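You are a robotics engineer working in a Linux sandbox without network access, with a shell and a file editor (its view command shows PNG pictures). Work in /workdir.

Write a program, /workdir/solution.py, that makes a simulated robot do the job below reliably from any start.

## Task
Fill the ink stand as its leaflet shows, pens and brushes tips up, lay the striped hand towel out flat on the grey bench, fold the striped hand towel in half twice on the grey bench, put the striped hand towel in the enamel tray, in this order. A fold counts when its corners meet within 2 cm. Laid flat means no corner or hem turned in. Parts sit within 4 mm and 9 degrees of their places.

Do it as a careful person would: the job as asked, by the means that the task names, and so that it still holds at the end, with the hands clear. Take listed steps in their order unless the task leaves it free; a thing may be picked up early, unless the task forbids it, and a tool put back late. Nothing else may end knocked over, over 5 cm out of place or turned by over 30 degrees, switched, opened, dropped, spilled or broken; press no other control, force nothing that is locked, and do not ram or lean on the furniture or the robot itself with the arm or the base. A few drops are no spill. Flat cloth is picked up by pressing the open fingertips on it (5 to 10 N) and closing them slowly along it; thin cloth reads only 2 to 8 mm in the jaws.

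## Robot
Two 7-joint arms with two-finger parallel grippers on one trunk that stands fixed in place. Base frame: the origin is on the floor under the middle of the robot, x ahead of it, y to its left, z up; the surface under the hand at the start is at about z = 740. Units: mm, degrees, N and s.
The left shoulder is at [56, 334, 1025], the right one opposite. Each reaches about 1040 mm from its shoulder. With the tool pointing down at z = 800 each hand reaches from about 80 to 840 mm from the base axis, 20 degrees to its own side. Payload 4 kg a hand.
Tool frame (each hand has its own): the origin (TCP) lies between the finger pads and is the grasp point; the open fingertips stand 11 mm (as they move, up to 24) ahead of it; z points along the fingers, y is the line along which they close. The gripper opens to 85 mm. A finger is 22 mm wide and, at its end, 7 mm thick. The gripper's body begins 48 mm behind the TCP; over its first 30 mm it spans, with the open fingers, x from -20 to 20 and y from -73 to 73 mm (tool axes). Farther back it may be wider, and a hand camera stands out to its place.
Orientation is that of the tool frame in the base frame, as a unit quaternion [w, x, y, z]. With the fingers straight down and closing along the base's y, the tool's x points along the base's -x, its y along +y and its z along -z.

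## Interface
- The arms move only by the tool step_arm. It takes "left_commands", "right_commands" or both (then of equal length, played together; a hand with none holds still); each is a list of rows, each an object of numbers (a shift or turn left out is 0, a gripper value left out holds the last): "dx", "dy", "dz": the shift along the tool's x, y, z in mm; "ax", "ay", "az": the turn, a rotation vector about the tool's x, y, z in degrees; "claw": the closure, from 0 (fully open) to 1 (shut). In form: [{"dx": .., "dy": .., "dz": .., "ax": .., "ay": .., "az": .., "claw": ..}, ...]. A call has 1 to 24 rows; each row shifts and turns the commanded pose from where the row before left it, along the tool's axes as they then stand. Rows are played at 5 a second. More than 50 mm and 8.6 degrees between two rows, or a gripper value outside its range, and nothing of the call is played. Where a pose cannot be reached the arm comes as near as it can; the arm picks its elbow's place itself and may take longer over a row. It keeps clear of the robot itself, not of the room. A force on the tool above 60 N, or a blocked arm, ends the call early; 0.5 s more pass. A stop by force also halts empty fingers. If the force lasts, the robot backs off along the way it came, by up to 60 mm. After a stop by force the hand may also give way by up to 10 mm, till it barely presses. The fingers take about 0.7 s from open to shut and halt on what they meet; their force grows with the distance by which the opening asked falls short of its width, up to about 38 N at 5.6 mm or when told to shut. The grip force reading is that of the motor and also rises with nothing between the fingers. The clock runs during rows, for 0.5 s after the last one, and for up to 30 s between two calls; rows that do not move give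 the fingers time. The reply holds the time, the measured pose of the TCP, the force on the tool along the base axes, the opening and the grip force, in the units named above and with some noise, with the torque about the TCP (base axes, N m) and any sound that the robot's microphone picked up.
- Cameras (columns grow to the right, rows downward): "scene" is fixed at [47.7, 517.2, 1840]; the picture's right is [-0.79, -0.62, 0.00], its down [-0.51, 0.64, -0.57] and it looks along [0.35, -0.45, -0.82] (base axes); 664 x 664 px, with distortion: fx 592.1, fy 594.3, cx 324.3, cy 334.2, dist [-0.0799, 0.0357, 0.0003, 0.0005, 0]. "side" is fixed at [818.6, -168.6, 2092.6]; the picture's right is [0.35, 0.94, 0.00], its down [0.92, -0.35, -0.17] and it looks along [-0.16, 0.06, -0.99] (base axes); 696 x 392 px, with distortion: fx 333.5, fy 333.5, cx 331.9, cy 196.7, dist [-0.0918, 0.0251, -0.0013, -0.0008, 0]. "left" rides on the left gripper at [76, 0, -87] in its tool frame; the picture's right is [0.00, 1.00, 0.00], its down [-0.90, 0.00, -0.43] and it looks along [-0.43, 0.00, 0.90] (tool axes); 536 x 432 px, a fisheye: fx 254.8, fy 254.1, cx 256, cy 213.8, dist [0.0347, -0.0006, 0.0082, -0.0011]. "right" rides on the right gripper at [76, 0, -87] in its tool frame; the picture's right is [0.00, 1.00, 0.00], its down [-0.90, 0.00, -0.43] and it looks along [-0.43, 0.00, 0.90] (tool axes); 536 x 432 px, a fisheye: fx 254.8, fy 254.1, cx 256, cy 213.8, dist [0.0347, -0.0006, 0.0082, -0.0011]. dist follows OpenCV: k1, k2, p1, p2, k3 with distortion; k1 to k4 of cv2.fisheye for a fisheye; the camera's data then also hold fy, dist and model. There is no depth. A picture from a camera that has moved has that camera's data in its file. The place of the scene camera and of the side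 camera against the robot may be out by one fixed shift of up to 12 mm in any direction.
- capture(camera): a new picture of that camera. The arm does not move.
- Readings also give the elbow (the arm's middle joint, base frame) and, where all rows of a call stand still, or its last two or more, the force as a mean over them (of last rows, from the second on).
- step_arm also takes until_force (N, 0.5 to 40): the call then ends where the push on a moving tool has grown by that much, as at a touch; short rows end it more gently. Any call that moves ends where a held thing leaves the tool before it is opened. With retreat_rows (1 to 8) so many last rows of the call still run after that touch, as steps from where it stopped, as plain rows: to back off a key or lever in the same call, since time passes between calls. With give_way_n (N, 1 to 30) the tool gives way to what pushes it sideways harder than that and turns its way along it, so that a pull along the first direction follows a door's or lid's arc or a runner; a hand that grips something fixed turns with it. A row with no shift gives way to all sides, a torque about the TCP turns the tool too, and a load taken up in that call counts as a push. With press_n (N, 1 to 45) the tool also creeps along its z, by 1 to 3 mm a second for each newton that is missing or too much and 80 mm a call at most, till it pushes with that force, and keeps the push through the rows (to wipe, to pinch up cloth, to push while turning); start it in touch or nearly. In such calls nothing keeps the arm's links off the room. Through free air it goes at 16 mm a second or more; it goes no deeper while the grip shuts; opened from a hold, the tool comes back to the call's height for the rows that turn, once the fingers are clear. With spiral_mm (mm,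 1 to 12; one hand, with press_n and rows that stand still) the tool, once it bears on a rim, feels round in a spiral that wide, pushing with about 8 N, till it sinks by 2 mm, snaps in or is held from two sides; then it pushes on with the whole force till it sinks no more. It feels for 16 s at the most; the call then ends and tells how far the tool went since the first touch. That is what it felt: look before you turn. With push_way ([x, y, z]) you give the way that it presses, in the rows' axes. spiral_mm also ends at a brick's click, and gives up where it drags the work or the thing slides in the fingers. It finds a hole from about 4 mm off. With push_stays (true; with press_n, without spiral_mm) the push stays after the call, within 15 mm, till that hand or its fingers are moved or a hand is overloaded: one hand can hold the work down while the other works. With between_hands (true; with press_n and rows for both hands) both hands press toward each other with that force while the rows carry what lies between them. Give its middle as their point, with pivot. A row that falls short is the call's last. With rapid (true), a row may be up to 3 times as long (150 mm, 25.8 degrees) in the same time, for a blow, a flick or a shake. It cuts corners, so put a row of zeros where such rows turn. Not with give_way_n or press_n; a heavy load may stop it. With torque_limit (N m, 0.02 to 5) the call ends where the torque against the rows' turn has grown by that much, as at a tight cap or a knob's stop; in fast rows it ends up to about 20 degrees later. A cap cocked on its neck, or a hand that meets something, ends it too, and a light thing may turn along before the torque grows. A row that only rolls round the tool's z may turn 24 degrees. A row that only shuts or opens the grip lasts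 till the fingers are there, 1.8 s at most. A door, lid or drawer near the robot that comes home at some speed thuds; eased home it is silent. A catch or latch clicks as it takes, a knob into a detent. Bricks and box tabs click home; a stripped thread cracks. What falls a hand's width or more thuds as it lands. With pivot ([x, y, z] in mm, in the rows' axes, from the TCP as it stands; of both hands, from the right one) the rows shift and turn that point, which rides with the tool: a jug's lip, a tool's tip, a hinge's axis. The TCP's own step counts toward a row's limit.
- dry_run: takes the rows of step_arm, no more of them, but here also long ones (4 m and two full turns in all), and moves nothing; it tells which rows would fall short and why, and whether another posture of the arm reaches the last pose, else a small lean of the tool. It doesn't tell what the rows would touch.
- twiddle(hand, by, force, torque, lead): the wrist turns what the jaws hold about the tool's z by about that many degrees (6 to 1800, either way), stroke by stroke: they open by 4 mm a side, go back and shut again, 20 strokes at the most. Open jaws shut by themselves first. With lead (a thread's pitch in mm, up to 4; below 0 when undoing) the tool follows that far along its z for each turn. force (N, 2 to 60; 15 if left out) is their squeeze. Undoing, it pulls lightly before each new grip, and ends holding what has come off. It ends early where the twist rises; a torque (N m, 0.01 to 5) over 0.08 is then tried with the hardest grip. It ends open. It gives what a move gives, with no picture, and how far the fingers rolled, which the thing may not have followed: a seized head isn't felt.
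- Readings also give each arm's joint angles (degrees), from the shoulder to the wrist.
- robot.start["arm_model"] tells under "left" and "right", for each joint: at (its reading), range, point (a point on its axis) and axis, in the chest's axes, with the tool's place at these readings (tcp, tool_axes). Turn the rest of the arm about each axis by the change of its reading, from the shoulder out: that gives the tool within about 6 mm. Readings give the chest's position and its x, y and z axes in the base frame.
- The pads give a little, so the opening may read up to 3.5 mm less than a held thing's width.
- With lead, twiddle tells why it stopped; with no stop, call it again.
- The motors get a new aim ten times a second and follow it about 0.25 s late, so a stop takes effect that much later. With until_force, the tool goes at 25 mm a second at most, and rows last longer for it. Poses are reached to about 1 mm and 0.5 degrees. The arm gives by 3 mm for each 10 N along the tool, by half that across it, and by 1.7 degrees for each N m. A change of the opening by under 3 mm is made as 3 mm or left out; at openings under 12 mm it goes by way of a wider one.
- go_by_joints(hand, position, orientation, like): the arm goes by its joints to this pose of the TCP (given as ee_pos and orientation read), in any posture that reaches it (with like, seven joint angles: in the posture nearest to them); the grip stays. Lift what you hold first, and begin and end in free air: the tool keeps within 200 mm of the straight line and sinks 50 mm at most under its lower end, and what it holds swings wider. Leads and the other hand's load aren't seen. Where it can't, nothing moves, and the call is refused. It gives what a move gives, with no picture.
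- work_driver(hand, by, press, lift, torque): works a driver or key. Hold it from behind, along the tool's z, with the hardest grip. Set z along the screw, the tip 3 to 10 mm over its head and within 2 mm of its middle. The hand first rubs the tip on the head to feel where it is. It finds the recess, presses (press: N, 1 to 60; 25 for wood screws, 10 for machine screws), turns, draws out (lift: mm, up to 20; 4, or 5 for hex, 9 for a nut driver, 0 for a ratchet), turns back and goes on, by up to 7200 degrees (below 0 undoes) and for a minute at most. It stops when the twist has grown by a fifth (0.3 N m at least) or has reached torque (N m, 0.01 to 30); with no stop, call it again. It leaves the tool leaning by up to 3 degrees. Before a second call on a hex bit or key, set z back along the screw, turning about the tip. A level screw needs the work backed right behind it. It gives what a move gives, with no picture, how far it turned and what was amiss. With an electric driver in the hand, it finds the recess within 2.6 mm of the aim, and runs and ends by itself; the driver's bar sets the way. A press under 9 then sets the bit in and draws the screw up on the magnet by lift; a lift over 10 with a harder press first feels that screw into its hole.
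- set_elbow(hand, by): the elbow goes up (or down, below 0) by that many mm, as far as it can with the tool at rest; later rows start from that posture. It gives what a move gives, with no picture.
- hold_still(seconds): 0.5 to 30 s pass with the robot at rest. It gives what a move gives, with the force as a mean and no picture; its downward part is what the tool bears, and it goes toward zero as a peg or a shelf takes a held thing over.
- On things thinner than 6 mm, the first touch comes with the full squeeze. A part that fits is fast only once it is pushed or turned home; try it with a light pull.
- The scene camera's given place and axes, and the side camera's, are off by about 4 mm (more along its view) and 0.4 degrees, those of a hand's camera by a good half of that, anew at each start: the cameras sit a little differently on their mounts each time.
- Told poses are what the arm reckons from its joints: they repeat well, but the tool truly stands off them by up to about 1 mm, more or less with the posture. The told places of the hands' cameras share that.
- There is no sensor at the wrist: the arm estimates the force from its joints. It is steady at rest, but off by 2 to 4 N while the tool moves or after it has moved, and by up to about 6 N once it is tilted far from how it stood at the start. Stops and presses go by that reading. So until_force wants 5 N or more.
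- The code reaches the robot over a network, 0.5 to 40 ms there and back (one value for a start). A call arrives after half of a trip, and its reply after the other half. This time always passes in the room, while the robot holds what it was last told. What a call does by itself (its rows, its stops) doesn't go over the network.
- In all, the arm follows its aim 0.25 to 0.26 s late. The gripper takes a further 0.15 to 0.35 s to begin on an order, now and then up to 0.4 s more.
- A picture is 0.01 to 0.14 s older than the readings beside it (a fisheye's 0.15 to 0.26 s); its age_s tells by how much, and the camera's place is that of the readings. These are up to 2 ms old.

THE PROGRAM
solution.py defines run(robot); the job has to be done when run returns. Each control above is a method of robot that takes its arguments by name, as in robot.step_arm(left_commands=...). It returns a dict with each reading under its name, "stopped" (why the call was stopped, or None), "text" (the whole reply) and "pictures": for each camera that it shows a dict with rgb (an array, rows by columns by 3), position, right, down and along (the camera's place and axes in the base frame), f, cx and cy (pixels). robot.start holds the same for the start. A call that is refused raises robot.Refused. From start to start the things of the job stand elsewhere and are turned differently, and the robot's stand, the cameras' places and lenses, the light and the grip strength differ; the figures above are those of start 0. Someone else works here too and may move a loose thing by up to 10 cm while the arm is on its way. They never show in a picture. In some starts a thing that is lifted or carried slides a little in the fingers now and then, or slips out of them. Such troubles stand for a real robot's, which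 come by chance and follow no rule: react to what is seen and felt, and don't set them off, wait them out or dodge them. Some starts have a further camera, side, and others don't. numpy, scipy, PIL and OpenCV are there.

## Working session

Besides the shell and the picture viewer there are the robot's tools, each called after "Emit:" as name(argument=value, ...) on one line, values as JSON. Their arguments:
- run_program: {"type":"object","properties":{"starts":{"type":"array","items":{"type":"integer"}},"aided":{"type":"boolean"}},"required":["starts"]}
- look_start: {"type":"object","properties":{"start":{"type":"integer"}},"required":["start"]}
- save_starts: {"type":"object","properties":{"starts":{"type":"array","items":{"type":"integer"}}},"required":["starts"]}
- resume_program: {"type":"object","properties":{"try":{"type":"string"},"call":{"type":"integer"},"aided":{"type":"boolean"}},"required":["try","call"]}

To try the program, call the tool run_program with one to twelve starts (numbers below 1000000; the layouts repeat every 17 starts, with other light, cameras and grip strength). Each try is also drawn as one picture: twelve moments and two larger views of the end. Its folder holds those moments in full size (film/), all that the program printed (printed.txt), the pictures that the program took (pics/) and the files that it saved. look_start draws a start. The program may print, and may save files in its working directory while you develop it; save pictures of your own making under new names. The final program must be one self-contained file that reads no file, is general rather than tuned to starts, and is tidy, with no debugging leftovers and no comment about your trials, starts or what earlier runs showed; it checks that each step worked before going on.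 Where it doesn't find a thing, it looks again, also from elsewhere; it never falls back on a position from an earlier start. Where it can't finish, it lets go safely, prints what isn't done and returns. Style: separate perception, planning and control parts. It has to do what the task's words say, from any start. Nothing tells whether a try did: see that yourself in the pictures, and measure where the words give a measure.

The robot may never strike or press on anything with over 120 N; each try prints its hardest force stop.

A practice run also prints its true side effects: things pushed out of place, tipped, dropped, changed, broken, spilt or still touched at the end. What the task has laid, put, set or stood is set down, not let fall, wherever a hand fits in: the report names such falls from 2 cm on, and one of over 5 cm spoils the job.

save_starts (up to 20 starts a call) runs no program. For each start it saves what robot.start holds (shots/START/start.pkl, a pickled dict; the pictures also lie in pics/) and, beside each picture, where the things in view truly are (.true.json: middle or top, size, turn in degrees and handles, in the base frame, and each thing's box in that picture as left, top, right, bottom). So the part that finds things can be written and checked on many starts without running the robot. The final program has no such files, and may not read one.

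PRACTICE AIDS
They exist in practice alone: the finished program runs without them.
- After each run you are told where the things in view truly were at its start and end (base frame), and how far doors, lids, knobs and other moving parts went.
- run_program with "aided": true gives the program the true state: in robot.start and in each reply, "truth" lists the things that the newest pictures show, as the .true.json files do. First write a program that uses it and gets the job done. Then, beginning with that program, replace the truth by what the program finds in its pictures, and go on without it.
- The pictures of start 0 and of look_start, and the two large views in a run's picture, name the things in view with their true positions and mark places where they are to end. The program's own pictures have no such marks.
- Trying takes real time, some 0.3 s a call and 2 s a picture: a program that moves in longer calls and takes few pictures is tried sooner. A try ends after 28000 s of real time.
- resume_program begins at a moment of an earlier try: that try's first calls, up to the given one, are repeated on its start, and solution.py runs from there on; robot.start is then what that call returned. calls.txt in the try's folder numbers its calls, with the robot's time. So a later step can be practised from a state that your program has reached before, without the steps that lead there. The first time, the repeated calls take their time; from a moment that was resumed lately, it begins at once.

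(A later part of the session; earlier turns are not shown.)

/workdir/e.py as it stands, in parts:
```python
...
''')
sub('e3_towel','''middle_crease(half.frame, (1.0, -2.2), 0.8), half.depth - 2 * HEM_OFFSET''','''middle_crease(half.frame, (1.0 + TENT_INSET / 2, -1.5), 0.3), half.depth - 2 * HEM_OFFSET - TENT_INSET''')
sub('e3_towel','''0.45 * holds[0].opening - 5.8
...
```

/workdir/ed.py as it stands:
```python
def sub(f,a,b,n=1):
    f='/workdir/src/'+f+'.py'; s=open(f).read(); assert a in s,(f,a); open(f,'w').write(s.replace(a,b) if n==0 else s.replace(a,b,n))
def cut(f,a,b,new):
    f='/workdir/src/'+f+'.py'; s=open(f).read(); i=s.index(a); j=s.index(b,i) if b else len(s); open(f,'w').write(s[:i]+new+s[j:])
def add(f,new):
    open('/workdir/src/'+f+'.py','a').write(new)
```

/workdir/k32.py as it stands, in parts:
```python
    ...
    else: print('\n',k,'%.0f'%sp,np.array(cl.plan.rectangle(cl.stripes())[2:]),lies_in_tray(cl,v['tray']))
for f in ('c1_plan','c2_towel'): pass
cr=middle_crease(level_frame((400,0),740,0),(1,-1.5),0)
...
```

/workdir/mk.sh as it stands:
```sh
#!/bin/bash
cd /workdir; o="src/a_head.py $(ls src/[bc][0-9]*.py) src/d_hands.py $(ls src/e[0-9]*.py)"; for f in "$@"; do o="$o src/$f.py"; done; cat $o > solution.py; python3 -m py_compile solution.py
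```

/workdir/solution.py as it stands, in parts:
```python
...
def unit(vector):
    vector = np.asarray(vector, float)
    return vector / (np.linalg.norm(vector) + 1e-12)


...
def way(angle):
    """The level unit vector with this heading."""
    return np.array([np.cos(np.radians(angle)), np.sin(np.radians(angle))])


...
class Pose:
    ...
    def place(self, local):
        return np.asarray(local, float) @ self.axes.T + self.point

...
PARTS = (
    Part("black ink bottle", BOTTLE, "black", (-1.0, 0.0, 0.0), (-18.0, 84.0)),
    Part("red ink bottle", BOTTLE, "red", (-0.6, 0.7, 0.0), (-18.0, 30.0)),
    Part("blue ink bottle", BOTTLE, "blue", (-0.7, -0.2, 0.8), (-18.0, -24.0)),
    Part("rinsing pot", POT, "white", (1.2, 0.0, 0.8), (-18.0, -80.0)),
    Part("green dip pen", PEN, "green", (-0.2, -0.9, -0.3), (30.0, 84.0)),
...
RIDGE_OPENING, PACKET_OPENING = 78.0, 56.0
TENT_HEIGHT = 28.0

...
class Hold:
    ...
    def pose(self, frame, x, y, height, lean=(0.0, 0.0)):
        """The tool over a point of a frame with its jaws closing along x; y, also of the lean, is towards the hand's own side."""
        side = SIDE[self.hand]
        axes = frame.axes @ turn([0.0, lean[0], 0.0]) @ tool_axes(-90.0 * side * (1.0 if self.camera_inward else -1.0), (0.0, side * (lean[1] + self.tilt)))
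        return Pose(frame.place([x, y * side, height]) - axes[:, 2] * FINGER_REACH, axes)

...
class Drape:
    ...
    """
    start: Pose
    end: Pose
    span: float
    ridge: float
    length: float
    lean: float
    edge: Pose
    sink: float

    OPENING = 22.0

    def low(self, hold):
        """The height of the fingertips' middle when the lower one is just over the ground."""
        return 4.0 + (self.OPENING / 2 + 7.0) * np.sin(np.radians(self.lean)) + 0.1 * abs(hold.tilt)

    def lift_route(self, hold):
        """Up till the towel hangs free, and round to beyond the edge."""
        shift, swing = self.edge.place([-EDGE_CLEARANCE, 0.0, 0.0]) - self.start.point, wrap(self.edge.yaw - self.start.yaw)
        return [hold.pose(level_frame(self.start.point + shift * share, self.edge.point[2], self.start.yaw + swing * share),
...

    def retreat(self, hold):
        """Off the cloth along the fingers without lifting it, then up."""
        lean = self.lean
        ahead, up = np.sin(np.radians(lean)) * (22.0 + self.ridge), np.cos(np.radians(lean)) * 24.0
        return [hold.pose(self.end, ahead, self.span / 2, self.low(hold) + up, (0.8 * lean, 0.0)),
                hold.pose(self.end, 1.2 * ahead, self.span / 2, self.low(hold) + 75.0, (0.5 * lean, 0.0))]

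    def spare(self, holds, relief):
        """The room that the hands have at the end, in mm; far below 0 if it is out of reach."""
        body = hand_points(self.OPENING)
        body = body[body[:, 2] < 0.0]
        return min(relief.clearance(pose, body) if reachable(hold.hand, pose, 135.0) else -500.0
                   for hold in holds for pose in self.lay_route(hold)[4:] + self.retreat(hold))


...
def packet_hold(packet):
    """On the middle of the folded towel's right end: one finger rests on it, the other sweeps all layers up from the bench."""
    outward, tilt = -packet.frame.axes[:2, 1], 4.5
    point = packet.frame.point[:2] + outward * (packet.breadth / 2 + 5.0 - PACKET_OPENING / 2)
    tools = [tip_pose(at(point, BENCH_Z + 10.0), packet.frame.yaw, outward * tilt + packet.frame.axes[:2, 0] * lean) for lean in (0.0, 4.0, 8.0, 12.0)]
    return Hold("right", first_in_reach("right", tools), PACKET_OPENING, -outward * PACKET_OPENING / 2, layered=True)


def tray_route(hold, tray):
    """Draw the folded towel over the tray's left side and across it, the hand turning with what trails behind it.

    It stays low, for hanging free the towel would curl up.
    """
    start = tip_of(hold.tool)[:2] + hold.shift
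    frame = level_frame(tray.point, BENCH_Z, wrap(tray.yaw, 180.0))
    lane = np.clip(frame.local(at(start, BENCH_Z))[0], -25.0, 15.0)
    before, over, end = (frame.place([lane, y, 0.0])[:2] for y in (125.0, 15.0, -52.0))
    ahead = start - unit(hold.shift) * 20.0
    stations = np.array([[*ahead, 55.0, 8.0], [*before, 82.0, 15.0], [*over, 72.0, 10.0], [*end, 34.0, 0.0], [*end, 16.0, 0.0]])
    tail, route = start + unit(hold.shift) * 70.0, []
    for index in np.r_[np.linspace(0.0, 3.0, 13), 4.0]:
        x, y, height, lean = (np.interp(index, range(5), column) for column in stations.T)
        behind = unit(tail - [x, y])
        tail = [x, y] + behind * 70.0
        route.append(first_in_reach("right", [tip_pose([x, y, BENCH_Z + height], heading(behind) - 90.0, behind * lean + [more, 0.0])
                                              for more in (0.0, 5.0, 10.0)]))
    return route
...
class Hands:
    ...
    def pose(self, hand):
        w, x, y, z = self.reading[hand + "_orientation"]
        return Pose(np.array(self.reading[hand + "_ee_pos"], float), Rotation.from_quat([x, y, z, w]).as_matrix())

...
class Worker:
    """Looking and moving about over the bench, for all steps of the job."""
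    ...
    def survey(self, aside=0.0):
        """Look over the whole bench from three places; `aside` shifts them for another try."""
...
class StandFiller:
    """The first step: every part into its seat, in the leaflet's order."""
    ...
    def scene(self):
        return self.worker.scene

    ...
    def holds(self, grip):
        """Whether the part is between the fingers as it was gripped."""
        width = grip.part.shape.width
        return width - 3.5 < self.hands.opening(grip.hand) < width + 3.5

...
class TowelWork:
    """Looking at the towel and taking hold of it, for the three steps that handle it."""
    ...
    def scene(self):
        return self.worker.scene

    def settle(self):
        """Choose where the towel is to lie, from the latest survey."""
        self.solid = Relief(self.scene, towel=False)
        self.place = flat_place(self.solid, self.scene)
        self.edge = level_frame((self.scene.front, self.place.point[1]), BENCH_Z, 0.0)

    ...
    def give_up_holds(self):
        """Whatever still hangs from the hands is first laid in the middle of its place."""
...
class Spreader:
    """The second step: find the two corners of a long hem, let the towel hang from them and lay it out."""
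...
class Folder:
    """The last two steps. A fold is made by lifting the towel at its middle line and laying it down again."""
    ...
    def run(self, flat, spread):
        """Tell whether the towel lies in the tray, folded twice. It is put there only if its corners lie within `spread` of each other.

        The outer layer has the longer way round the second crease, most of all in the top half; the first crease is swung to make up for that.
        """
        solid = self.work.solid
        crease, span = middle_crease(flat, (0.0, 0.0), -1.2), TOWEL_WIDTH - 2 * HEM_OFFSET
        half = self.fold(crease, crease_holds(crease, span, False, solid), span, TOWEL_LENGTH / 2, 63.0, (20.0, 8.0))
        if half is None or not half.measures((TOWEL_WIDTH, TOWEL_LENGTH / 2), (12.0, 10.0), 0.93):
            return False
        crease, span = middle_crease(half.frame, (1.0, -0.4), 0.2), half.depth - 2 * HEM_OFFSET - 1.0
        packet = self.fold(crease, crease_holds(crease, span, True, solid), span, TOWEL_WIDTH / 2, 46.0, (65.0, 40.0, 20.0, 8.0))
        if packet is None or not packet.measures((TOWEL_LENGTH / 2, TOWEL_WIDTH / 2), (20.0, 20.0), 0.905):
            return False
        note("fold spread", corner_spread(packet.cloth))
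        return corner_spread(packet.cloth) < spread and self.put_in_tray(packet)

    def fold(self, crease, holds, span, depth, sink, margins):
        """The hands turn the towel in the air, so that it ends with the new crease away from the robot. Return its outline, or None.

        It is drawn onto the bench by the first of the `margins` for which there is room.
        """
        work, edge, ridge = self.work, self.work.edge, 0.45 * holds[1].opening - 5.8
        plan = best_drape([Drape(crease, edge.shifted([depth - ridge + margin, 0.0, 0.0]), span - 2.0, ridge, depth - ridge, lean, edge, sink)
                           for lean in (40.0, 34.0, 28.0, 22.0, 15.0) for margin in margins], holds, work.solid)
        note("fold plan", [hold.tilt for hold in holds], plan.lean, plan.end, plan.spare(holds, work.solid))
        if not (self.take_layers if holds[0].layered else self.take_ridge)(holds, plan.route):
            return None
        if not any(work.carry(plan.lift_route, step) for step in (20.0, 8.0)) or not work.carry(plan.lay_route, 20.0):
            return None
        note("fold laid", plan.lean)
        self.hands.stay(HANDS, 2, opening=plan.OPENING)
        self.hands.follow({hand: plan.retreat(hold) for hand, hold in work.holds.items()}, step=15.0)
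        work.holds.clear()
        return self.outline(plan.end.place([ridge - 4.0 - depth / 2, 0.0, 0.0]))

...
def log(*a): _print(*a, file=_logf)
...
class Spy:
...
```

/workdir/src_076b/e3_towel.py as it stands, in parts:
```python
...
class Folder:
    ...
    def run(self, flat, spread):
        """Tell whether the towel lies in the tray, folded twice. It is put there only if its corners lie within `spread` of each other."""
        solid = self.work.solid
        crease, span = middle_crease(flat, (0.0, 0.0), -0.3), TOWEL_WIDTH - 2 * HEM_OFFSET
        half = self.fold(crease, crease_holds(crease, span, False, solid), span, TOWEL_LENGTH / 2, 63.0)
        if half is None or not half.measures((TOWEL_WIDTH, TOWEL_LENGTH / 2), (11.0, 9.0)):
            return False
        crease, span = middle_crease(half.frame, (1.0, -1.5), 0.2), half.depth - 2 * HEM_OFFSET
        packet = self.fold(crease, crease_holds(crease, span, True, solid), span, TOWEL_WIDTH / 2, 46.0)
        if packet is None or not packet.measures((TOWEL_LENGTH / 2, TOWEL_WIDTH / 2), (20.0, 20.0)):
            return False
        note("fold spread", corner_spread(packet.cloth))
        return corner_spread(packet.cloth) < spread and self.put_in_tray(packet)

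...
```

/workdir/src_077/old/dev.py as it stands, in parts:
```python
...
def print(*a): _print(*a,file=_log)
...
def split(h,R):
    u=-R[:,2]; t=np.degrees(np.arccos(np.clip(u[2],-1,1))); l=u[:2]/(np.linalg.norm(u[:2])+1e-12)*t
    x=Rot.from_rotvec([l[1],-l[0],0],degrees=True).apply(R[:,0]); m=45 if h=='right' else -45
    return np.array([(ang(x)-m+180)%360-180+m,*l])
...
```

```bash
cd /workdir; cat k33.py; python3 - <<'E'
from ed import *
sub('c2_towel','''    sink: float

''','''    sink: float
    wipe: bool = False

''')
cut('c2_towel','''    def retreat(self, hold):''','''    def spare(self''','''    def retreat(self, hold):
        """Off the cloth along the fingers without lifting it, then up. With `wipe` the upper finger lays the ridge over on the way."""
        lean = self.lean
        ahead, up = np.sin(np.radians(lean)) * (22.0 + self.ridge), 0.0 if self.wipe else np.cos(np.radians(lean)) * 24.0
        return [hold.pose(self.end, ahead, self.span / 2, self.low(hold) + up, (0.8 * lean, 0.0)),
                hold.pose(self.end, 1.2 * ahead, self.span / 2, self.low(hold) + 75.0, (0.5 * lean, 0.0))]

''')
sub('e3_towel','''lean, edge, sink)
                           for lean in (40.0, 34.0, 28.0, 22.0, 15.0) for margin in margins], holds, work.solid)''','''lean, edge, sink, wipe)
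                           for lean in (40.0, 34.0, 28.0, 22.0, 15.0) for wipe in (holds[0].layered, False) for margin in margins], holds, work.solid)''')
sub('e3_towel','plan.lean, plan.end,','plan.lean, plan.wipe, plan.end,')
sub('e3_towel','''It is put there only if its corners lie within `spread` of each other.

        The outer layer has the longer way round the second crease, most of all in the top half; the first crease is swung to make up for that.
        """''','''It is put there only if its corners lie within `spread` of each other."""''')
sub('e3_towel','(0.0, 0.0), -1.2)','(0.0, 0.0), -0.3)')
sub('e3_towel','(1.0, -0.4), 0.2)','(1.0, -1.2), 0.2)')
sub('c2_towel','unit(hold.shift) * 70.0, []','unit(hold.shift) * TAIL, []')
sub('c2_towel','behind * 70.0','behind * TAIL')
sub('c2_towel','TENT_HEIGHT = 28.0','TENT_HEIGHT, TAIL = 28.0, 105.0')
sub('c2_towel','-packet.frame.axes[:2, 1], 4.5','-packet.frame.axes[:2, 1], 6.0')
E
cat > sig.py <<'E'
import ast,sys,builtins,collections
src=open('/workdir/solution.py').read(); t=ast.parse(src); defs=collections.defaultdict(list)
def spec(f,skip):
    a=f.args; n=[x.arg for x in a.args][skip:]; return (n,len(n)-len(a.defaults),bool(a.vararg),bool(a.kwarg),[x.arg for x in a.kwonlyargs])
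funcs={}
for n in ast.walk(t):
    if isinstance(n,ast.ClassDef):
        fields=[x for x in n.body if isinstance(x,ast.AnnAssign)]
        if fields: funcs[n.name]=[([x.target.id for x in fields],sum(x.value is None for x in fields),False,False,[])]
        for f in n.body:
            if isinstance(f,ast.FunctionDef):
                st=any(getattr(d,'id','')=='staticmethod' for d in f.decorator_list); f.m=1
                if f.name=='__init__': funcs[n.name]=[spec(f,1)]
                else: defs[f.name].append(spec(f,0 if st else 1))
for n in ast.walk(t):
    if isinstance(n,ast.FunctionDef) and not hasattr(n,'m'): funcs.setdefault(n.name,[]).append(spec(n,0))
def ok(c,s):
    names,req,va,kw,ko=s
    if any(isinstance(a,ast.Starred) for a in c.args): return len([a for a in c.args if not isinstance(a,ast.Starred)])<=len(names) or va
    if len(c.args)>len(names) and not va: return False
    ks=[k.arg for k in c.keywords]
    if any(k and k not in names[len(c.args):]+ko and not kw for k in ks): return False
    return None in ks or all(x in ks for x in names[len(c.args):req])
attrs=set(defs)|{x.attr for x in ast.walk(t) if isinstance(x,ast.Attribute) and isinstance(x.ctx,ast.Store)}|{x.id for x in ast.walk(t) if isinstance(x,ast.Name) and isinstance(x.ctx,ast.Store)}
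for c in ast.walk(t):
    if isinstance(c,ast.Call):
        S=funcs.get(c.func.id) if isinstance(c.func,ast.Name) else defs.get(c.func.attr) if isinstance(c.func,ast.Attribute) and ast.unparse(c.func.value).split('.')[0] not in('np','cv2','ndimage') else None
        if S and not any(ok(c,s) for s in S): print('SIG',c.lineno,ast.unparse(c)[:120])
    if isinstance(c,ast.Attribute) and isinstance(c.ctx,ast.Load) and ast.unparse(c.value).split('.')[-1] in ('self','work','worker','hands','scene','cloth','plan','hold','grip','relief','part','view','corner','arm') and c.attr not in attrs: print('ATTR',c.lineno,ast.unparse(c))
import symtable
top=symtable.symtable(src,'s','exec'); known={s.get_name() for s in top.get_symbols() if s.is_assigned() or s.is_imported() or s.is_namespace()}|set(dir(builtins))
def walk(tb):
    for s in tb.get_symbols():
        if s.is_global() and s.is_referenced() and s.get_name() not in known: print('NAME',tb.get_name(),s.get_name())
    for c in tb.get_children(): walk(c)
walk(top)
E
./mk.sh; python3 sig.py | grep -v ' note$'; cat > src/y12.py <<'E'
LIMIT=375
def run(robot):
    global SPY, LIMIT
    SPY=robot=Spy(robot); W=robot.worker=Worker(robot)
    try:
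        if START%17 not in (11,12,15):
            LIMIT=680; W.survey(); StandFiller(W).run(); log('* STAND DONE t%.0f'%SPY.last['t']); return
        work=TowelWork(W); W.scene.seated=set(PARTS); work.settle(); log('* place',work.place.point,work.place.yaw,W.scene.front)
        for _ in range(3):
            flat=Spreader(work).run(); log('* FLAT')
            if Folder(work).run(flat, 23.0): log('* DONE'); break
            log('* REDO')
            if SPY.last['t']>230: break
            work.give_up_holds()
    except Unfinished as e: log('* UNFINISHED',e)
    except TimeoutError: log('* LIMIT')
    except Exception:
        import traceback; log('* CRASH', traceback.format_exc())
E
./mk.sh z_log y12
```

```text
from k15 import *
import glob
np.set_printoptions(precision=0,suppress=True,linewidth=200)
for d in sorted(glob.glob('runs/049_*')):
    try:
        sc=scene_at(49,int(d.split("start")[1]),10**6)
    except Exception as e:
        print(d,'ERR',e); continue
    sc.seated=set(PARTS)
    solid=Relief(sc,towel=False); place=flat_place(solid,sc); edge=level_frame((sc.front,place.point[1]),BENCH_Z,0.)
    half=edge.shifted([20+88,0,0]); crease=middle_crease(half,(1,-.4),.2); span=180-27; holds=crease_holds(crease,span,True,solid)
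    ridge=.45*78-5.8; depth=128
    plan=best_drape([Drape(crease,edge.shifted([depth-ridge+m,0,0]),span-2,ridge,depth-ridge,lean,edge,46.) for lean in (40.,34.,28.,22.,15.) for m in (65.,40.,20.,8.)],holds,solid)
    pk=Folded(None,level_frame(plan.end.place([ridge-4-64,0,0]),BENCH_Z,0.),181,135,.95); h=packet_hold(pk); r=tray_route(h,sc.tray)
    print(d,plan.lean,plan.end.point[0]-sc.front-depth+ridge,'%.0f'%plan.spare(holds,solid),np.array([facing_and_lean('right',p.axes)[0] for p in r]),'tray',sc.tray.point[:2]-pk.frame.point[:2],'%.0f'%wrap(sc.tray.yaw,180),all(reachable('right',p,150.) for p in r))
SIG 1562 scene.spots.values()
SIG 1989 routes.values()
SIG 1076 found.values()
SIG 1960 paths.values()
SIG 1995 paths.values()
SIG 1089 found.values()
```

```bash
cd /workdir; sed -i 's/lean,edge,46.) for lean in (40.,34.,28.,22.,15.) for m/lean,edge,46.,w) for lean in (40.,34.,28.,22.,15.) for w in (True,False) for m/; s/print(d,plan.lean,/old=best_drape([Drape(crease,edge.shifted([depth-ridge+m,0,0]),span-2,ridge,depth-ridge,lean,edge,46.) for lean in (40.,34.,28.,22.,15.) for m in (65.,40.,20.,8.)],holds,solid); print(int(d.split("start")[1])%17,"old",old.lean,round(old.end.point[0]-sc.front-depth+ridge),"new",plan.wipe,plan.lean,/' k33.py; time python3 k33.py | cut -c1-200
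```

```text
0 old 40.0 65 new True 40.0 64.99999999999999 23 [0. 2. 4. 6. 7. 7. 7. 8. 8. 8. 8. 8. 8. 8.] tray [  38. -316.] 9 True
2 old 40.0 65 new True 40.0 64.99999999999999 23 [ 0.  5.  9. 12. 14. 11.  9.  7.  6.  5.  4.  4.  3.  3.] tray [  71. -298.] 0 True
3 old 40.0 65 new True 40.0 64.99999999999999 23 [0. 1. 1. 1. 2. 1. 1. 1. 1. 1. 0. 0. 0. 0.] tray [  30. -304.] 0 True
4 old 40.0 65 new True 40.0 64.99999999999999 23 [  0.   5.   8.  11.  13.   7.   2.  -1.  -4.  -6.  -7.  -9. -10. -10.] tray [  36. -322.] -16 True
5 old 40.0 65 new True 40.0 64.99999999999999 23 [ 0.  2.  4.  6.  7.  5.  3.  2.  0. -0. -1. -1. -1. -1.] tray [  40. -311.] -4 True
6 old 40.0 65 new True 40.0 64.99999999999999 23 [ 0.  7. 13. 17. 20. 13.  7.  3. -1. -3. -4. -6. -7. -7.] tray [  62. -309.] -15 True
8 old 40.0 65 new True 40.0 64.99999999999999 23 [0. 1. 2. 3. 3. 3. 3. 3. 3. 3. 3. 3. 3. 3.] tray [  42. -316.] 3 True
9 old 40.0 65 new True 40.0 64.99999999999999 23 [ 0.  6. 11. 15. 17. 12.  7.  3.  0. -1. -2. -4. -5. -5.] tray [  60. -309.] -11 True
10 old 40.0 65 new True 40.0 64.99999999999999 23 [ 0.  7. 13. 17. 20. 14. 10.  6.  3.  1.  0. -1. -2. -2.] tray [  77. -316.] -8 True
13 old 40.0 65 new True 40.0 64.99999999999999 23 [ 0.  1.  2.  3.  3.  8. 12. 15. 18. 19. 20. 21. 22. 22.] tray [  55. -333.] 27 True
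14 old 40.0 65 new True 40.0 64.99999999999999 23 [ 0.  2.  4.  6.  7.  5.  3.  2.  1. -0. -0. -1. -1. -1.] tray [  40. -308.] -4 True
12 old 40.0 65 new True 40.0 64.99999999999999 23 [ 0.  5.  9. 12. 14.  9.  4.  1. -2. -4. -5. -6. -7. -7.] tray [  45. -315.] -13 True
real	0m46.917s
user	0m46.885s
sys	0m2.780s
```

Emit:
run_program(starts=[29,80,97,114,79,96,15,100,218,204,213,210], aided=true)

```text
start 29: the program ran to its end; ended at 378 s after 181 calls; force stops 0; side effects: studio towel is still touched; picture: runs/078_start29/film.png
truly, at the start (base frame, mm): ink stand middle [623.0, -165.0, 753.0], turned -69.0 degrees; black ink bottle middle [591.0, 140.0, 776.0], turned 116.0 degrees; red ink bottle middle [540.0, 236.0, 776.0], turned -74.0 degrees; blue ink bottle middle [592.0, -7.0, 767.0], turned -11.0 degrees; rinsing pot middle [654.0, 29.0, 766.0], turned 82.0 degrees; green dip pen middle [400.0, 164.0, 764.0], turned 0.0 degrees; orange dip pen middle [314.0, 164.0, 764.0], turned 0.0 degrees; purple ink brush middle [443.0, 164.0, 764.0], turned 0.0 degrees; yellow ink brush middle [357.0, 164.0, 764.0], turned 0.0 degrees; striped hand towel middle [462.0, -104.0, 760.0], its own corners [[391.0, -171.0, 741.0], [400.0, -34.0, 741.0], [478.0, -16.0, 762.0], [504.0, -235.0, 742.0]], 33% lying open; grey bench top [636.0, -166.0, 740.0], turned -90.0 degrees; towel tray top [420.0, -460.0, 744.0], turned -103.0 degrees; pen board middle [446.0, 164.0, 749.0], turned -90.0 degrees
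truly, at the end (base frame, mm): ink stand middle [623.0, -165.0, 753.0], turned -69.0 degrees; black ink bottle middle [591.0, 140.0, 776.0], turned 116.0 degrees; red ink bottle middle [540.0, 236.0, 776.0], turned -74.0 degrees; blue ink bottle middle [592.0, -7.0, 767.0], turned -11.0 degrees; rinsing pot middle [654.0, 29.0, 766.0], turned 82.0 degrees; green dip pen middle [400.0, 164.0, 764.0], turned 0.0 degrees; orange dip pen middle [314.0, 164.0, 764.0], turned 0.0 degrees; purple ink brush middle [443.0, 164.0, 764.0], turned 0.0 degrees; yellow ink brush middle [357.0, 164.0, 764.0], turned 0.0 degrees; striped hand towel middle [363.0, -127.0, 938.0], its own corners [[378.0, -291.0, 1010.0], [377.0, 21.0, 1006.0], [374.0, 40.0, 827.0], [366.0, -297.0, 820.0]], 19% lying open; grey bench top [636.0, -166.0, 740.0], turned -90.0 degrees; towel tray top [420.0, -460.0, 744.0], turned -103.0 degrees; pen board middle [446.0, 164.0, 749.0], turned -90.0 degrees; enamel tray middle [420.0, -460.0, 752.0], turned -103.0 degrees

start 80: the program ran to its end; ended at 293 s after 139 calls; force stops 0; side effects: none; picture: runs/078_start80/film.png
truly, at the start (base frame, mm): ink stand middle [623.0, -165.0, 753.0], turned -69.0 degrees; black ink bottle middle [591.0, 140.0, 776.0], turned 116.0 degrees; red ink bottle middle [540.0, 236.0, 776.0], turned -74.0 degrees; blue ink bottle middle [592.0, -7.0, 767.0], turned -11.0 degrees; rinsing pot middle [654.0, 29.0, 766.0], turned 82.0 degrees; green dip pen middle [400.0, 164.0, 764.0], turned 0.0 degrees; orange dip pen middle [314.0, 164.0, 764.0], turned 0.0 degrees; purple ink brush middle [443.0, 164.0, 764.0], turned 0.0 degrees; yellow ink brush middle [357.0, 164.0, 764.0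], turned 0.0 degrees; striped hand towel middle [462.0, -104.0, 760.0], its own corners [[391.0, -171.0, 741.0], [400.0, -34.0, 741.0], [478.0, -16.0, 762.0], [503.0, -235.0, 742.0]], 33% lying open; grey bench top [636.0, -166.0, 740.0], turned -90.0 degrees; towel tray top [419.0, -461.0, 744.0], turned -103.0 degrees; pen board middle [446.0, 164.0, 749.0], turned -90.0 degrees; enamel tray middle [419.0, -461.0, 752.0], turned -103.0 degrees; ink stand leaflet middle [844.0, -142.0, 873.0], turned -94.0 degrees
truly, at the end (base frame, mm): ink stand middle [623.0, -165.0, 753.0], turned -69.0 degrees; black ink bottle middle [591.0, 140.0, 776.0], turned 116.0 degrees; red ink bottle middle [540.0, 236.0, 776.0], turned -74.0 degrees; blue ink bottle middle [592.0, -7.0, 767.0], turned -11.0 degrees; rinsing pot middle [654.0, 29.0, 766.0], turned 82.0 degrees; green dip pen middle [400.0, 164.0, 764.0], turned 0.0 degrees; orange dip pen middle [314.0, 164.0, 764.0], turned 0.0 degrees; purple ink brush middle [443.0, 164.0, 764.0], turned 0.0 degrees; yellow ink brush middle [357.0, 164.0, 764.0], turned 0.0 degrees; striped hand towel middle [389.0, -458.0, 750.0], its own corners [[348.0, -366.0, 753.0], [337.0, -370.0, 748.0], [338.0, -371.0, 745.0], [347.0, -368.0, 745.0]], 25% lying open; grey bench top [636.0, -166.0, 740.0], turned -90.0 degrees; towel tray top [419.0, -461.0, 744.0], turned -103.0 degrees; enamel tray middle [419.0, -461.0, 752.0], turned -103.0 degrees

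start 97: the program ran to its end; ended at 259 s after 126 calls; force stops 0; side effects: none; picture: runs/078_start97/film.png
truly, at the start (base frame, mm): ink stand middle [623.0, -165.0, 753.0], turned -69.0 degrees; black ink bottle middle [591.0, 140.0, 776.0], turned 116.0 degrees; red ink bottle middle [540.0, 236.0, 776.0], turned -74.0 degrees; blue ink bottle middle [592.0, -7.0, 767.0], turned -11.0 degrees; rinsing pot middle [654.0, 29.0, 766.0], turned 82.0 degrees; green dip pen middle [400.0, 164.0, 764.0], turned 0.0 degrees; orange dip pen middle [314.0, 164.0, 764.0], turned 0.0 degrees; purple ink brush middle [443.0, 164.0, 764.0], turned 0.0 degrees; yellow ink brush middle [357.0, 164.0, 764.0], turned 0.0 degrees; striped hand towel middle [462.0, -104.0, 760.0], its own corners [[391.0, -171.0, 741.0], [400.0, -34.0, 741.0], [478.0, -16.0, 762.0], [504.0, -235.0, 742.0]], 33% lying open; grey bench top [636.0, -166.0, 740.0], turned -90.0 degrees; towel tray top [420.0, -460.0, 744.0], turned -103.0 degrees; pen board middle [446.0, 164.0, 749.0], turned -90.0 degrees; enamel tray middle [420.0, -460.0, 752.0], turned -103.0 degrees; ink stand leaflet middle [844.0, -142.0, 873.0], turned -94.0 degrees
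truly, at the end (base frame, mm): ink stand middle [623.0, -165.0, 753.0], turned -69.0 degrees; black ink bottle middle [591.0, 140.0, 776.0], turned 116.0 degrees; red ink bottle middle [540.0, 236.0, 776.0], turned -74.0 degrees; blue ink bottle middle [592.0, -7.0, 767.0], turned -11.0 degrees; rinsing pot middle [654.0, 29.0, 766.0], turned 82.0 degrees; green dip pen middle [400.0, 164.0, 764.0], turned 0.0 degrees; orange dip pen middle [314.0, 164.0, 764.0], turned 0.0 degrees; purple ink brush middle [443.0, 164.0, 764.0], turned 0.0 degrees; yellow ink brush middle [357.0, 164.0, 764.0], turned 0.0 degrees; striped hand towel middle [376.0, -142.0, 746.0], its own corners [[315.0, -59.0, 749.0], [312.0, -58.0, 743.0], [312.0, -59.0, 741.0], [339.0, -57.0, 741.0]], 24% lying open; grey bench top [636.0, -166.0, 740.0], turned -90.0 degrees; towel tray top [420.0, -460.0, 744.0], turned -103.0 degrees; pen board middle [446.0, 164.0, 749.0], turned -90.0 degrees; enamel tray middle [420.0, -460.0, 752.0], turned -103.0 degrees

start 114: the program ran to its end; ended at 292 s after 127 calls; force stops 0; side effects: none; picture: runs/078_start114/film.png
truly, at the start (base frame, mm): ink stand middle [623.0, -165.0, 753.0], turned -69.0 degrees; black ink bottle middle [591.0, 140.0, 776.0], turned 116.0 degrees; red ink bottle middle [540.0, 236.0, 776.0], turned -74.0 degrees; blue ink bottle middle [592.0, -7.0, 767.0], turned -11.0 degrees; rinsing pot middle [654.0, 29.0, 766.0], turned 82.0 degrees; green dip pen middle [400.0, 164.0, 764.0], turned 0.0 degrees; orange dip pen middle [314.0, 164.0, 764.0], turned 0.0 degrees; purple ink brush middle [443.0, 164.0, 764.0], turned 0.0 degrees; yellow ink brush middle [357.0, 164.0, 764.0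], turned 0.0 degrees; striped hand towel middle [462.0, -104.0, 760.0], its own corners [[391.0, -171.0, 741.0], [400.0, -34.0, 741.0], [478.0, -16.0, 762.0], [504.0, -235.0, 742.0]], 33% lying open; grey bench top [636.0, -166.0, 740.0], turned -90.0 degrees; towel tray top [420.0, -460.0, 744.0], turned -103.0 degrees; pen board middle [446.0, 164.0, 749.0], turned -90.0 degrees; enamel tray middle [420.0, -460.0, 752.0], turned -103.0 degrees; ink stand leaflet middle [844.0, -142.0, 873.0], turned -94.0 degrees
truly, at the end (base frame, mm): ink stand middle [623.0, -165.0, 753.0], turned -69.0 degrees; black ink bottle middle [591.0, 140.0, 776.0], turned 116.0 degrees; red ink bottle middle [540.0, 236.0, 776.0], turned -74.0 degrees; blue ink bottle middle [592.0, -7.0, 767.0], turned -11.0 degrees; rinsing pot middle [654.0, 29.0, 766.0], turned 82.0 degrees; green dip pen middle [400.0, 164.0, 764.0], turned 0.0 degrees; orange dip pen middle [314.0, 164.0, 764.0], turned 0.0 degrees; purple ink brush middle [443.0, 164.0, 764.0], turned 0.0 degrees; yellow ink brush middle [357.0, 164.0, 764.0], turned 0.0 degrees; striped hand towel middle [376.0, -147.0, 745.0], its own corners [[322.0, -54.0, 746.0], [287.0, -84.0, 741.0], [319.0, -62.0, 743.0], [325.0, -65.0, 741.0]], 27% lying open; grey bench top [636.0, -166.0, 740.0], turned -90.0 degrees; towel tray top [420.0, -460.0, 744.0], turned -103.0 degrees; pen board middle [446.0, 164.0, 749.0], turned -90.0 degrees; enamel tray middle [420.0, -460.0, 752.0], turned -103.0 degrees

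start 79: the program ran to its end; ended at 377 s after 186 calls; force stops 0; side effects: none; picture: runs/078_start79/film.png
truly, at the start (base frame, mm): ink stand middle [573.0, -140.0, 753.0], turned -103.0 degrees; black ink bottle middle [708.0, 122.0, 767.0], turned 176.0 degrees; red ink bottle middle [535.0, 140.0, 776.0], turned -122.0 degrees; blue ink bottle middle [587.0, 68.0, 767.0], turned 63.0 degrees; rinsing pot middle [325.0, 352.0, 766.0], turned -106.0 degrees; green dip pen middle [350.0, 214.0, 764.0], turned 0.0 degrees; orange dip pen middle [264.0, 214.0, 764.0], turned 0.0 degrees; purple ink brush middle [393.0, 214.0, 764.0], turned 0.0 degrees; yellow ink brush middle [307.0, 214.0, 764.0], turned 0.0 degrees; striped hand towel middle [353.0, -84.0, 760.0], its own corners [[292.0, -169.0, 742.0], [297.0, -38.0, 741.0], [370.0, -78.0, 821.0], [424.0, -144.0, 741.0]], 26% lying open; grey bench top [586.0, -116.0, 740.0], turned -90.0 degrees; towel tray top [357.0, -412.0, 744.0], turned -80.0 degrees; pen board middle [396.0, 214.0, 749.0], turned -90.0 degrees; enamel tray middle [357.0, -412.0, 752.0], turned -80.0 degrees; ink stand leaflet middle [799.0, -137.0, 873.0], turned -101.0 degrees
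truly, at the end (base frame, mm): ink stand middle [573.0, -140.0, 753.0], turned -103.0 degrees; black ink bottle middle [708.0, 122.0, 767.0], turned 176.0 degrees; red ink bottle middle [535.0, 140.0, 776.0], turned -122.0 degrees; blue ink bottle middle [587.0, 68.0, 767.0], turned 63.0 degrees; rinsing pot middle [325.0, 352.0, 766.0], turned -106.0 degrees; green dip pen middle [350.0, 214.0, 764.0], turned 0.0 degrees; orange dip pen middle [264.0, 214.0, 764.0], turned 0.0 degrees; purple ink brush middle [393.0, 214.0, 764.0], turned 0.0 degrees; yellow ink brush middle [307.0, 214.0, 764.0], turned 0.0 degrees; striped hand towel middle [350.0, -103.0, 741.0], its own corners [[223.0, 74.0, 745.0], [229.0, -269.0, 752.0], [476.0, -280.0, 741.0], [479.0, 73.0, 746.0]], 100% lying open; grey bench top [586.0, -116.0, 740.0], turned -90.0 degrees; towel tray top [357.0, -412.0, 744.0], turned -80.0 degrees; pen board middle [396.0, 214.0, 749.0], turned -90.0 degrees; enamel tray middle [357.0, -412.0, 752.0], turned -80.0 degrees

start 96: the program ran to its end; ended at 364 s after 164 calls; force stops 0; side effects: none; picture: runs/078_start96/film.png
truly, at the start (base frame, mm): ink stand middle [573.0, -140.0, 753.0], turned -103.0 degrees; black ink bottle middle [708.0, 122.0, 767.0], turned 176.0 degrees; red ink bottle middle [535.0, 140.0, 776.0], turned -122.0 degrees; blue ink bottle middle [587.0, 68.0, 767.0], turned 63.0 degrees; rinsing pot middle [325.0, 352.0, 766.0], turned -106.0 degrees; green dip pen middle [350.0, 214.0, 764.0], turned 0.0 degrees; orange dip pen middle [264.0, 214.0, 764.0], turned 0.0 degrees; purple ink brush middle [393.0, 214.0, 764.0], turned 0.0 degrees; yellow ink brush middle [307.0, 214.0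, 764.0], turned 0.0 degrees; striped hand towel middle [353.0, -84.0, 760.0], its own corners [[292.0, -169.0, 742.0], [297.0, -38.0, 741.0], [370.0, -78.0, 821.0], [424.0, -144.0, 741.0]], 26% lying open; grey bench top [586.0, -116.0, 740.0], turned -90.0 degrees; towel tray top [357.0, -412.0, 744.0], turned -80.0 degrees; ink stand leaflet middle [799.0, -137.0, 873.0], turned -101.0 degrees; pen board middle [396.0, 214.0, 749.0], turned -90.0 degrees; enamel tray middle [357.0, -412.0, 752.0], turned -80.0 degrees
truly, at the end (base frame, mm): ink stand middle [573.0, -140.0, 753.0], turned -103.0 degrees; black ink bottle middle [708.0, 122.0, 767.0], turned 176.0 degrees; red ink bottle middle [535.0, 140.0, 776.0], turned -122.0 degrees; blue ink bottle middle [587.0, 68.0, 767.0], turned 63.0 degrees; rinsing pot middle [325.0, 352.0, 766.0], turned -106.0 degrees; green dip pen middle [350.0, 214.0, 764.0], turned 0.0 degrees; orange dip pen middle [264.0, 214.0, 764.0], turned 0.0 degrees; purple ink brush middle [393.0, 214.0, 764.0], turned 0.0 degrees; yellow ink brush middle [307.0, 214.0, 764.0], turned 0.0 degrees; striped hand towel middle [368.0, -405.0, 748.0], its own corners [[297.0, -331.0, 750.0], [291.0, -336.0, 751.0], [288.0, -335.0, 756.0], [303.0, -330.0, 760.0]], 27% lying open; grey bench top [586.0, -116.0, 740.0], turned -90.0 degrees; towel tray top [357.0, -412.0, 744.0], turned -80.0 degrees; enamel tray middle [357.0, -412.0, 752.0], turned -80.0 degrees; pen board middle [396.0, 214.0, 749.0], turned -90.0 degrees

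start 15: the program ran to its end; ended at 259 s after 123 calls; force stops 0; side effects: none; picture: runs/078_start15/film.png
truly, at the start (base frame, mm): ink stand middle [677.0, -92.0, 753.0], turned -103.0 degrees; black ink bottle middle [648.0, 216.0, 776.0], turned -166.0 degrees; red ink bottle middle [654.0, 301.0, 776.0], turned 132.0 degrees; blue ink bottle middle [670.0, 128.0, 767.0], turned 129.0 degrees; rinsing pot middle [595.0, 82.0, 766.0], turned 118.0 degrees; green dip pen middle [452.0, 270.0, 764.0], turned -1.0 degrees; orange dip pen middle [366.0, 270.0, 764.0], turned -1.0 degrees; purple ink brush middle [495.0, 269.0, 764.0], turned -1.0 degrees; yellow ink brush middle [409.0, 270.0, 764.0], turned -1.0 degrees; striped hand towel middle [549.0, -81.0, 761.0], its own corners [[499.0, -171.0, 743.0], [492.0, -28.0, 741.0], [521.0, -72.0, 787.0], [620.0, -167.0, 778.0]], 26% lying open; grey bench top [686.0, -66.0, 740.0], turned -90.0 degrees; towel tray top [484.0, -349.0, 744.0], turned -89.0 degrees; pen board middle [498.0, 269.0, 749.0], turned -91.0 degrees; enamel tray middle [484.0, -349.0, 752.0], turned -89.0 degrees
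truly, at the end (base frame, mm): ink stand middle [677.0, -92.0, 753.0], turned -103.0 degrees; black ink bottle middle [648.0, 216.0, 776.0], turned -166.0 degrees; red ink bottle middle [654.0, 301.0, 776.0], turned 132.0 degrees; blue ink bottle middle [670.0, 128.0, 767.0], turned 129.0 degrees; rinsing pot middle [609.0, 81.0, 766.0], turned 118.0 degrees; green dip pen middle [452.0, 270.0, 764.0], turned -1.0 degrees; orange dip pen middle [366.0, 270.0, 764.0], turned -1.0 degrees; purple ink brush middle [495.0, 269.0, 764.0], turned -1.0 degrees; yellow ink brush middle [409.0, 270.0, 764.0], turned -1.0 degrees; striped hand towel middle [427.0, -40.0, 745.0], its own corners [[377.0, 52.0, 741.0], [379.0, 49.0, 743.0], [352.0, 35.0, 741.0], [371.0, 42.0, 744.0]], 27% lying open; grey bench top [686.0, -66.0, 740.0], turned -90.0 degrees; towel tray top [484.0, -349.0, 744.0], turned -89.0 degrees; pen board middle [498.0, 269.0, 749.0], turned -91.0 degrees; enamel tray middle [484.0, -349.0, 752.0], turned -89.0 degrees

start 100: the program ran to its end; ended at 376 s after 165 calls; force stops 0; side effects: studio towel is still touched; picture: runs/078_start100/film.png
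truly, at the start (base frame, mm): ink stand middle [677.0, -92.0, 753.0], turned -103.0 degrees; black ink bottle middle [648.0, 216.0, 776.0], turned -166.0 degrees; red ink bottle middle [654.0, 301.0, 776.0], turned 132.0 degrees; blue ink bottle middle [670.0, 128.0, 767.0], turned 129.0 degrees; rinsing pot middle [595.0, 82.0, 766.0], turned 118.0 degrees; green dip pen middle [452.0, 270.0, 764.0], turned -1.0 degrees; orange dip pen middle [366.0, 270.0, 764.0], turned -1.0 degrees; purple ink brush middle [495.0, 269.0, 764.0], turned -1.0 degrees; yellow ink brush middle [409.0, 270.0, 764.0], turned -1.0 degrees; striped hand towel middle [549.0, -81.0, 761.0], its own corners [[499.0, -171.0, 743.0], [492.0, -28.0, 741.0], [521.0, -72.0, 787.0], [620.0, -167.0, 778.0]], 26% lying open; grey bench top [686.0, -66.0, 740.0], turned -90.0 degrees; towel tray top [484.0, -349.0, 744.0], turned -89.0 degrees; pen board middle [498.0, 269.0, 749.0], turned -91.0 degrees; enamel tray middle [484.0, -349.0, 752.0], turned -89.0 degrees
truly, at the end (base frame, mm): ink stand middle [677.0, -92.0, 753.0], turned -103.0 degrees; black ink bottle middle [648.0, 216.0, 776.0], turned -166.0 degrees; red ink bottle middle [654.0, 301.0, 776.0], turned 132.0 degrees; blue ink bottle middle [670.0, 128.0, 767.0], turned 129.0 degrees; rinsing pot middle [612.0, 82.0, 766.0], turned 117.0 degrees; green dip pen middle [452.0, 270.0, 764.0], turned -1.0 degrees; orange dip pen middle [366.0, 270.0, 764.0], turned -1.0 degrees; purple ink brush middle [495.0, 269.0, 764.0], turned -1.0 degrees; yellow ink brush middle [409.0, 270.0, 764.0], turned -1.0 degrees; striped hand towel middle [442.0, -220.0, 769.0], its own corners [[468.0, -188.0, 741.0], [458.0, -202.0,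 743.0], [454.0, -263.0, 752.0], [483.0, -298.0, 790.0]], 22% lying open; grey bench top [686.0, -66.0, 740.0], turned -90.0 degrees; towel tray top [484.0, -349.0, 744.0], turned -89.0 degrees; enamel tray middle [484.0, -349.0, 752.0], turned -89.0 degrees; pen board middle [498.0, 269.0, 749.0], turned -91.0 degrees

start 218: the program ran to its end; ended at 571 s after 378 calls; force stops 0; side effects: none; picture: runs/078_start218/film.png
truly, at the start (base frame, mm): ink stand middle [558.0, -126.0, 753.0], turned -83.0 degrees; black ink bottle middle [425.0, 54.0, 767.0], turned -86.0 degrees; red ink bottle middle [486.0, 359.0, 756.0], turned 1.0 degrees; blue ink bottle middle [596.0, 103.0, 767.0], turned -174.0 degrees; rinsing pot middle [532.0, 232.0, 775.0], turned -121.0 degrees; green dip pen middle [350.0, 214.0, 764.0], turned 0.0 degrees; orange dip pen middle [264.0, 214.0, 764.0], turned 0.0 degrees; purple ink brush middle [393.0, 214.0, 764.0], turned 0.0 degrees; yellow ink brush middle [307.0, 214.0, 764.0], turned 0.0 degrees; striped hand towel middle [357.0, -59.0, 759.0], its own corners [[297.0, -148.0, 741.0], [290.0, -10.0, 741.0], [347.0, -76.0, 792.0], [429.0, -133.0, 741.0]], 27% lying open; grey bench top [586.0, -116.0, 740.0], turned -90.0 degrees; towel tray top [365.0, -411.0, 744.0], turned -93.0 degrees; ink stand leaflet middle [800.0, -123.0, 873.0], turned -85.0 degrees; pen board middle [396.0, 214.0, 749.0], turned -90.0 degrees; enamel tray middle [365.0, -411.0, 752.0], turned -93.0 degrees
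truly, at the end (base frame, mm): ink stand middle [558.0, -128.0, 753.0], turned -83.0 degrees; black ink bottle middle [530.0, -48.0, 773.0], turned -83.0 degrees; red ink bottle middle [537.0, -101.0, 773.0], turned 97.0 degrees; blue ink bottle middle [543.0, -155.0, 773.0], turned -174.0 degrees; rinsing pot middle [550.0, -211.0, 772.0], turned -159.0 degrees; green dip pen middle [578.0, -42.0, 821.0], turned 96.0 degrees; orange dip pen middle [584.0, -95.0, 821.0], turned 156.0 degrees; purple ink brush middle [591.0, -149.0, 821.0], turned 156.0 degrees; yellow ink brush middle [597.0, -204.0, 821.0], turned 156.0 degrees; striped hand towel middle [357.0, -59.0, 759.0], its own corners [[296.0, -148.0, 741.0], [290.0, -10.0, 741.0], [347.0, -76.0, 792.0], [429.0, -133.0, 741.0]], 27% lying open; grey bench top [586.0, -116.0, 740.0], turned -90.0 degrees; towel tray top [365.0, -411.0, 744.0], turned -93.0 degrees; enamel tray middle [365.0, -411.0, 752.0], turned -93.0 degrees; ink stand leaflet middle [800.0, -123.0, 873.0], turned -85.0 degrees; pen board middle [397.0, 214.0, 749.0], turned -90.0 degrees

start 204: the program ran to its end; ended at 450 s after 279 calls; force stops 0; side effects: none; picture: runs/078_start204/film.png
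truly, at the start (base frame, mm): ink stand middle [611.0, -91.0, 753.0], turned -88.0 degrees; black ink bottle middle [573.0, 121.0, 767.0], turned 173.0 degrees; red ink bottle middle [510.0, 210.0, 776.0], turned 140.0 degrees; blue ink bottle middle [513.0, 38.0, 767.0], turned 111.0 degrees; rinsing pot middle [354.0, 93.0, 766.0], turned 96.0 degrees; green dip pen middle [400.0, 264.0, 764.0], turned 0.0 degrees; orange dip pen middle [314.0, 264.0, 764.0], turned 0.0 degrees; purple ink brush middle [443.0, 264.0, 764.0], turned 0.0 degrees; yellow ink brush middle [357.0, 264.0, 764.0], turned 0.0 degrees; striped hand towel middle [462.0, -129.0, 759.0], its own corners [[419.0, -227.0, 741.0], [402.0, -89.0, 741.0], [450.0, -117.0, 813.0], [540.0, -207.0, 741.0]], 27% lying open; grey bench top [636.0, -66.0, 740.0], turned -90.0 degrees; towel tray top [411.0, -347.0, 744.0], turned -81.0 degrees; pen board middle [446.0, 264.0, 749.0], turned -90.0 degrees; enamel tray middle [411.0, -347.0, 752.0], turned -81.0 degrees; ink stand leaflet middle [856.0, -69.0, 873.0], turned -80.0 degrees
truly, at the end (base frame, mm): ink stand middle [611.0, -89.0, 753.0], turned -89.0 degrees; black ink bottle middle [592.0, -5.0, 773.0], turned -179.0 degrees; red ink bottle middle [593.0, -59.0, 773.0], turned 91.0 degrees; blue ink bottle middle [594.0, -113.0, 773.0], turned 91.0 degrees; rinsing pot middle [595.0, -169.0, 772.0], turned 37.0 degrees; green dip pen middle [640.0, -4.0, 821.0], turned 152.0 degrees; orange dip pen middle [641.0, -58.0, 821.0], turned -151.0 degrees; purple ink brush middle [642.0, -112.0, 821.0], turned 150.0 degrees; yellow ink brush middle [643.0, -168.0, 821.0], turned -118.0 degrees; striped hand towel middle [462.0, -129.0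, 759.0], its own corners [[419.0, -227.0, 741.0], [402.0, -89.0, 741.0], [450.0, -117.0, 813.0], [540.0, -207.0, 741.0]], 27% lying open; grey bench top [636.0, -66.0, 740.0], turned -90.0 degrees; towel tray top [411.0, -347.0, 744.0], turned -81.0 degrees; enamel tray middle [411.0, -347.0, 752.0], turned -81.0 degrees; ink stand leaflet middle [856.0, -69.0, 873.0], turned -80.0 degrees; pen board middle [450.0, 264.0, 749.0], turned -90.0 degrees

start 213: the program ran to its end; ended at 398 s after 275 calls; force stops 0; side effects: none; picture: runs/078_start213/film.png
truly, at the start (base frame, mm): ink stand middle [560.0, -227.0, 753.0], turned -87.0 degrees; black ink bottle middle [508.0, 185.0, 776.0], turned -24.0 degrees; red ink bottle middle [551.0, -45.0, 767.0], turned -92.0 degrees; blue ink bottle middle [470.0, -67.0, 767.0], turned 56.0 degrees; rinsing pot middle [342.0, -33.0, 766.0], turned 155.0 degrees; green dip pen middle [350.0, 114.0, 764.0], turned 0.0 degrees; orange dip pen middle [264.0, 114.0, 764.0], turned 0.0 degrees; purple ink brush middle [393.0, 114.0, 764.0], turned 0.0 degrees; yellow ink brush middle [307.0, 114.0, 764.0], turned 0.0 degrees; striped hand towel middle [393.0, -183.0, 760.0], its own corners [[328.0, -261.0, 743.0], [337.0, -117.0, 741.0], [404.0, -105.0, 771.0], [469.0, -263.0, 743.0]], 25% lying open; grey bench top [586.0, -216.0, 740.0], turned -90.0 degrees; towel tray top [384.0, -496.0, 744.0], turned -101.0 degrees; pen board middle [396.0, 114.0, 749.0], turned -90.0 degrees; ink stand leaflet middle [824.0, -202.0, 873.0], turned -90.0 degrees; enamel tray middle [384.0, -496.0, 752.0], turned -101.0 degrees
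truly, at the end (base frame, mm): ink stand middle [555.0, -223.0, 753.0], turned -88.0 degrees; black ink bottle middle [533.0, -139.0, 773.0], turned -88.0 degrees; red ink bottle middle [535.0, -193.0, 773.0], turned -88.0 degrees; blue ink bottle middle [537.0, -247.0, 773.0], turned 2.0 degrees; rinsing pot middle [540.0, -302.0, 772.0], turned 112.0 degrees; green dip pen middle [582.0, -137.0, 821.0], turned -148.0 degrees; orange dip pen middle [583.0, -191.0, 821.0], turned -117.0 degrees; purple ink brush middle [585.0, -245.0, 821.0], turned -113.0 degrees; yellow ink brush middle [587.0, -301.0, 821.0], turned 141.0 degrees; striped hand towel middle [393.0, -183.0, 760.0], its own corners [[328.0, -261.0, 743.0], [337.0, -117.0, 741.0], [404.0, -105.0, 771.0], [469.0, -263.0, 743.0]], 25% lying open; grey bench top [586.0, -216.0, 740.0], turned -90.0 degrees; towel tray top [384.0, -496.0, 744.0], turned -101.0 degrees; enamel tray middle [384.0, -496.0, 752.0], turned -101.0 degrees; ink stand leaflet middle [824.0, -202.0, 873.0], turned -90.0 degrees; pen board middle [397.0, 114.0, 749.0], turned -90.0 degrees

start 210: the program ran to its end; ended at 681 s after 462 calls; force stops 0; side effects: none; picture: runs/078_start210/film.png
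truly, at the start (base frame, mm): ink stand middle [588.0, -126.0, 753.0], turned -93.0 degrees; black ink bottle middle [444.0, 257.0, 776.0], turned 50.0 degrees; red ink bottle middle [328.0, 43.0, 767.0], turned -32.0 degrees; blue ink bottle middle [447.0, 371.0, 767.0], turned 6.0 degrees; rinsing pot middle [479.0, -71.0, 766.0], turned -72.0 degrees; green dip pen middle [350.0, 214.0, 764.0], turned 0.0 degrees; orange dip pen middle [264.0, 214.0, 764.0], turned 0.0 degrees; purple ink brush middle [393.0, 214.0, 764.0], turned 0.0 degrees; yellow ink brush middle [307.0, 214.0, 764.0], turned 0.0 degrees; striped hand towel middle [438.0, -164.0, 757.0], its own corners [[425.0, -241.0, 741.0], [366.0, -105.0, 741.0], [389.0, -154.0, 761.0], [522.0, -240.0, 741.0]], 26% lying open; grey bench top [586.0, -116.0, 740.0], turned -90.0 degrees; towel tray top [385.0, -402.0, 744.0], turned -105.0 degrees; pen board middle [396.0, 214.0, 749.0], turned -90.0 degrees; enamel tray middle [385.0, -402.0, 752.0], turned -105.0 degrees; ink stand leaflet middle [823.0, -106.0, 873.0], turned -89.0 degrees
truly, at the end (base frame, mm): ink stand middle [588.0, -125.0, 753.0], turned -93.0 degrees; black ink bottle middle [574.0, -40.0, 773.0], turned -3.0 degrees; red ink bottle middle [571.0, -95.0, 773.0], turned -93.0 degrees; blue ink bottle middle [569.0, -148.0, 773.0], turned -93.0 degrees; rinsing pot middle [566.0, -204.0, 772.0], turned -105.0 degrees; green dip pen middle [621.0, -42.0, 821.0], turned 147.0 degrees; orange dip pen middle [461.0, 9.0, 746.0], turned 30.0 degrees; purple ink brush middle [436.0, 25.0, 746.0], turned 30.0 degrees; yellow ink brush middle [307.0, 214.0, 764.0], turned 0.0 degrees; striped hand towel middle [352.0, -121.0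, 762.0], its own corners [[373.0, -211.0, 741.0], [366.0, -103.0, 741.0], [269.0, -150.0, 741.0], [392.0, -171.0, 741.0]], 21% lying open; grey bench top [586.0, -116.0, 740.0], turned -90.0 degrees; towel tray top [385.0, -402.0, 744.0], turned -105.0 degrees; pen board middle [396.0, 214.0, 749.0], turned -90.0 degrees; ink stand leaflet middle [823.0, -106.0, 873.0], turned -89.0 degrees
```

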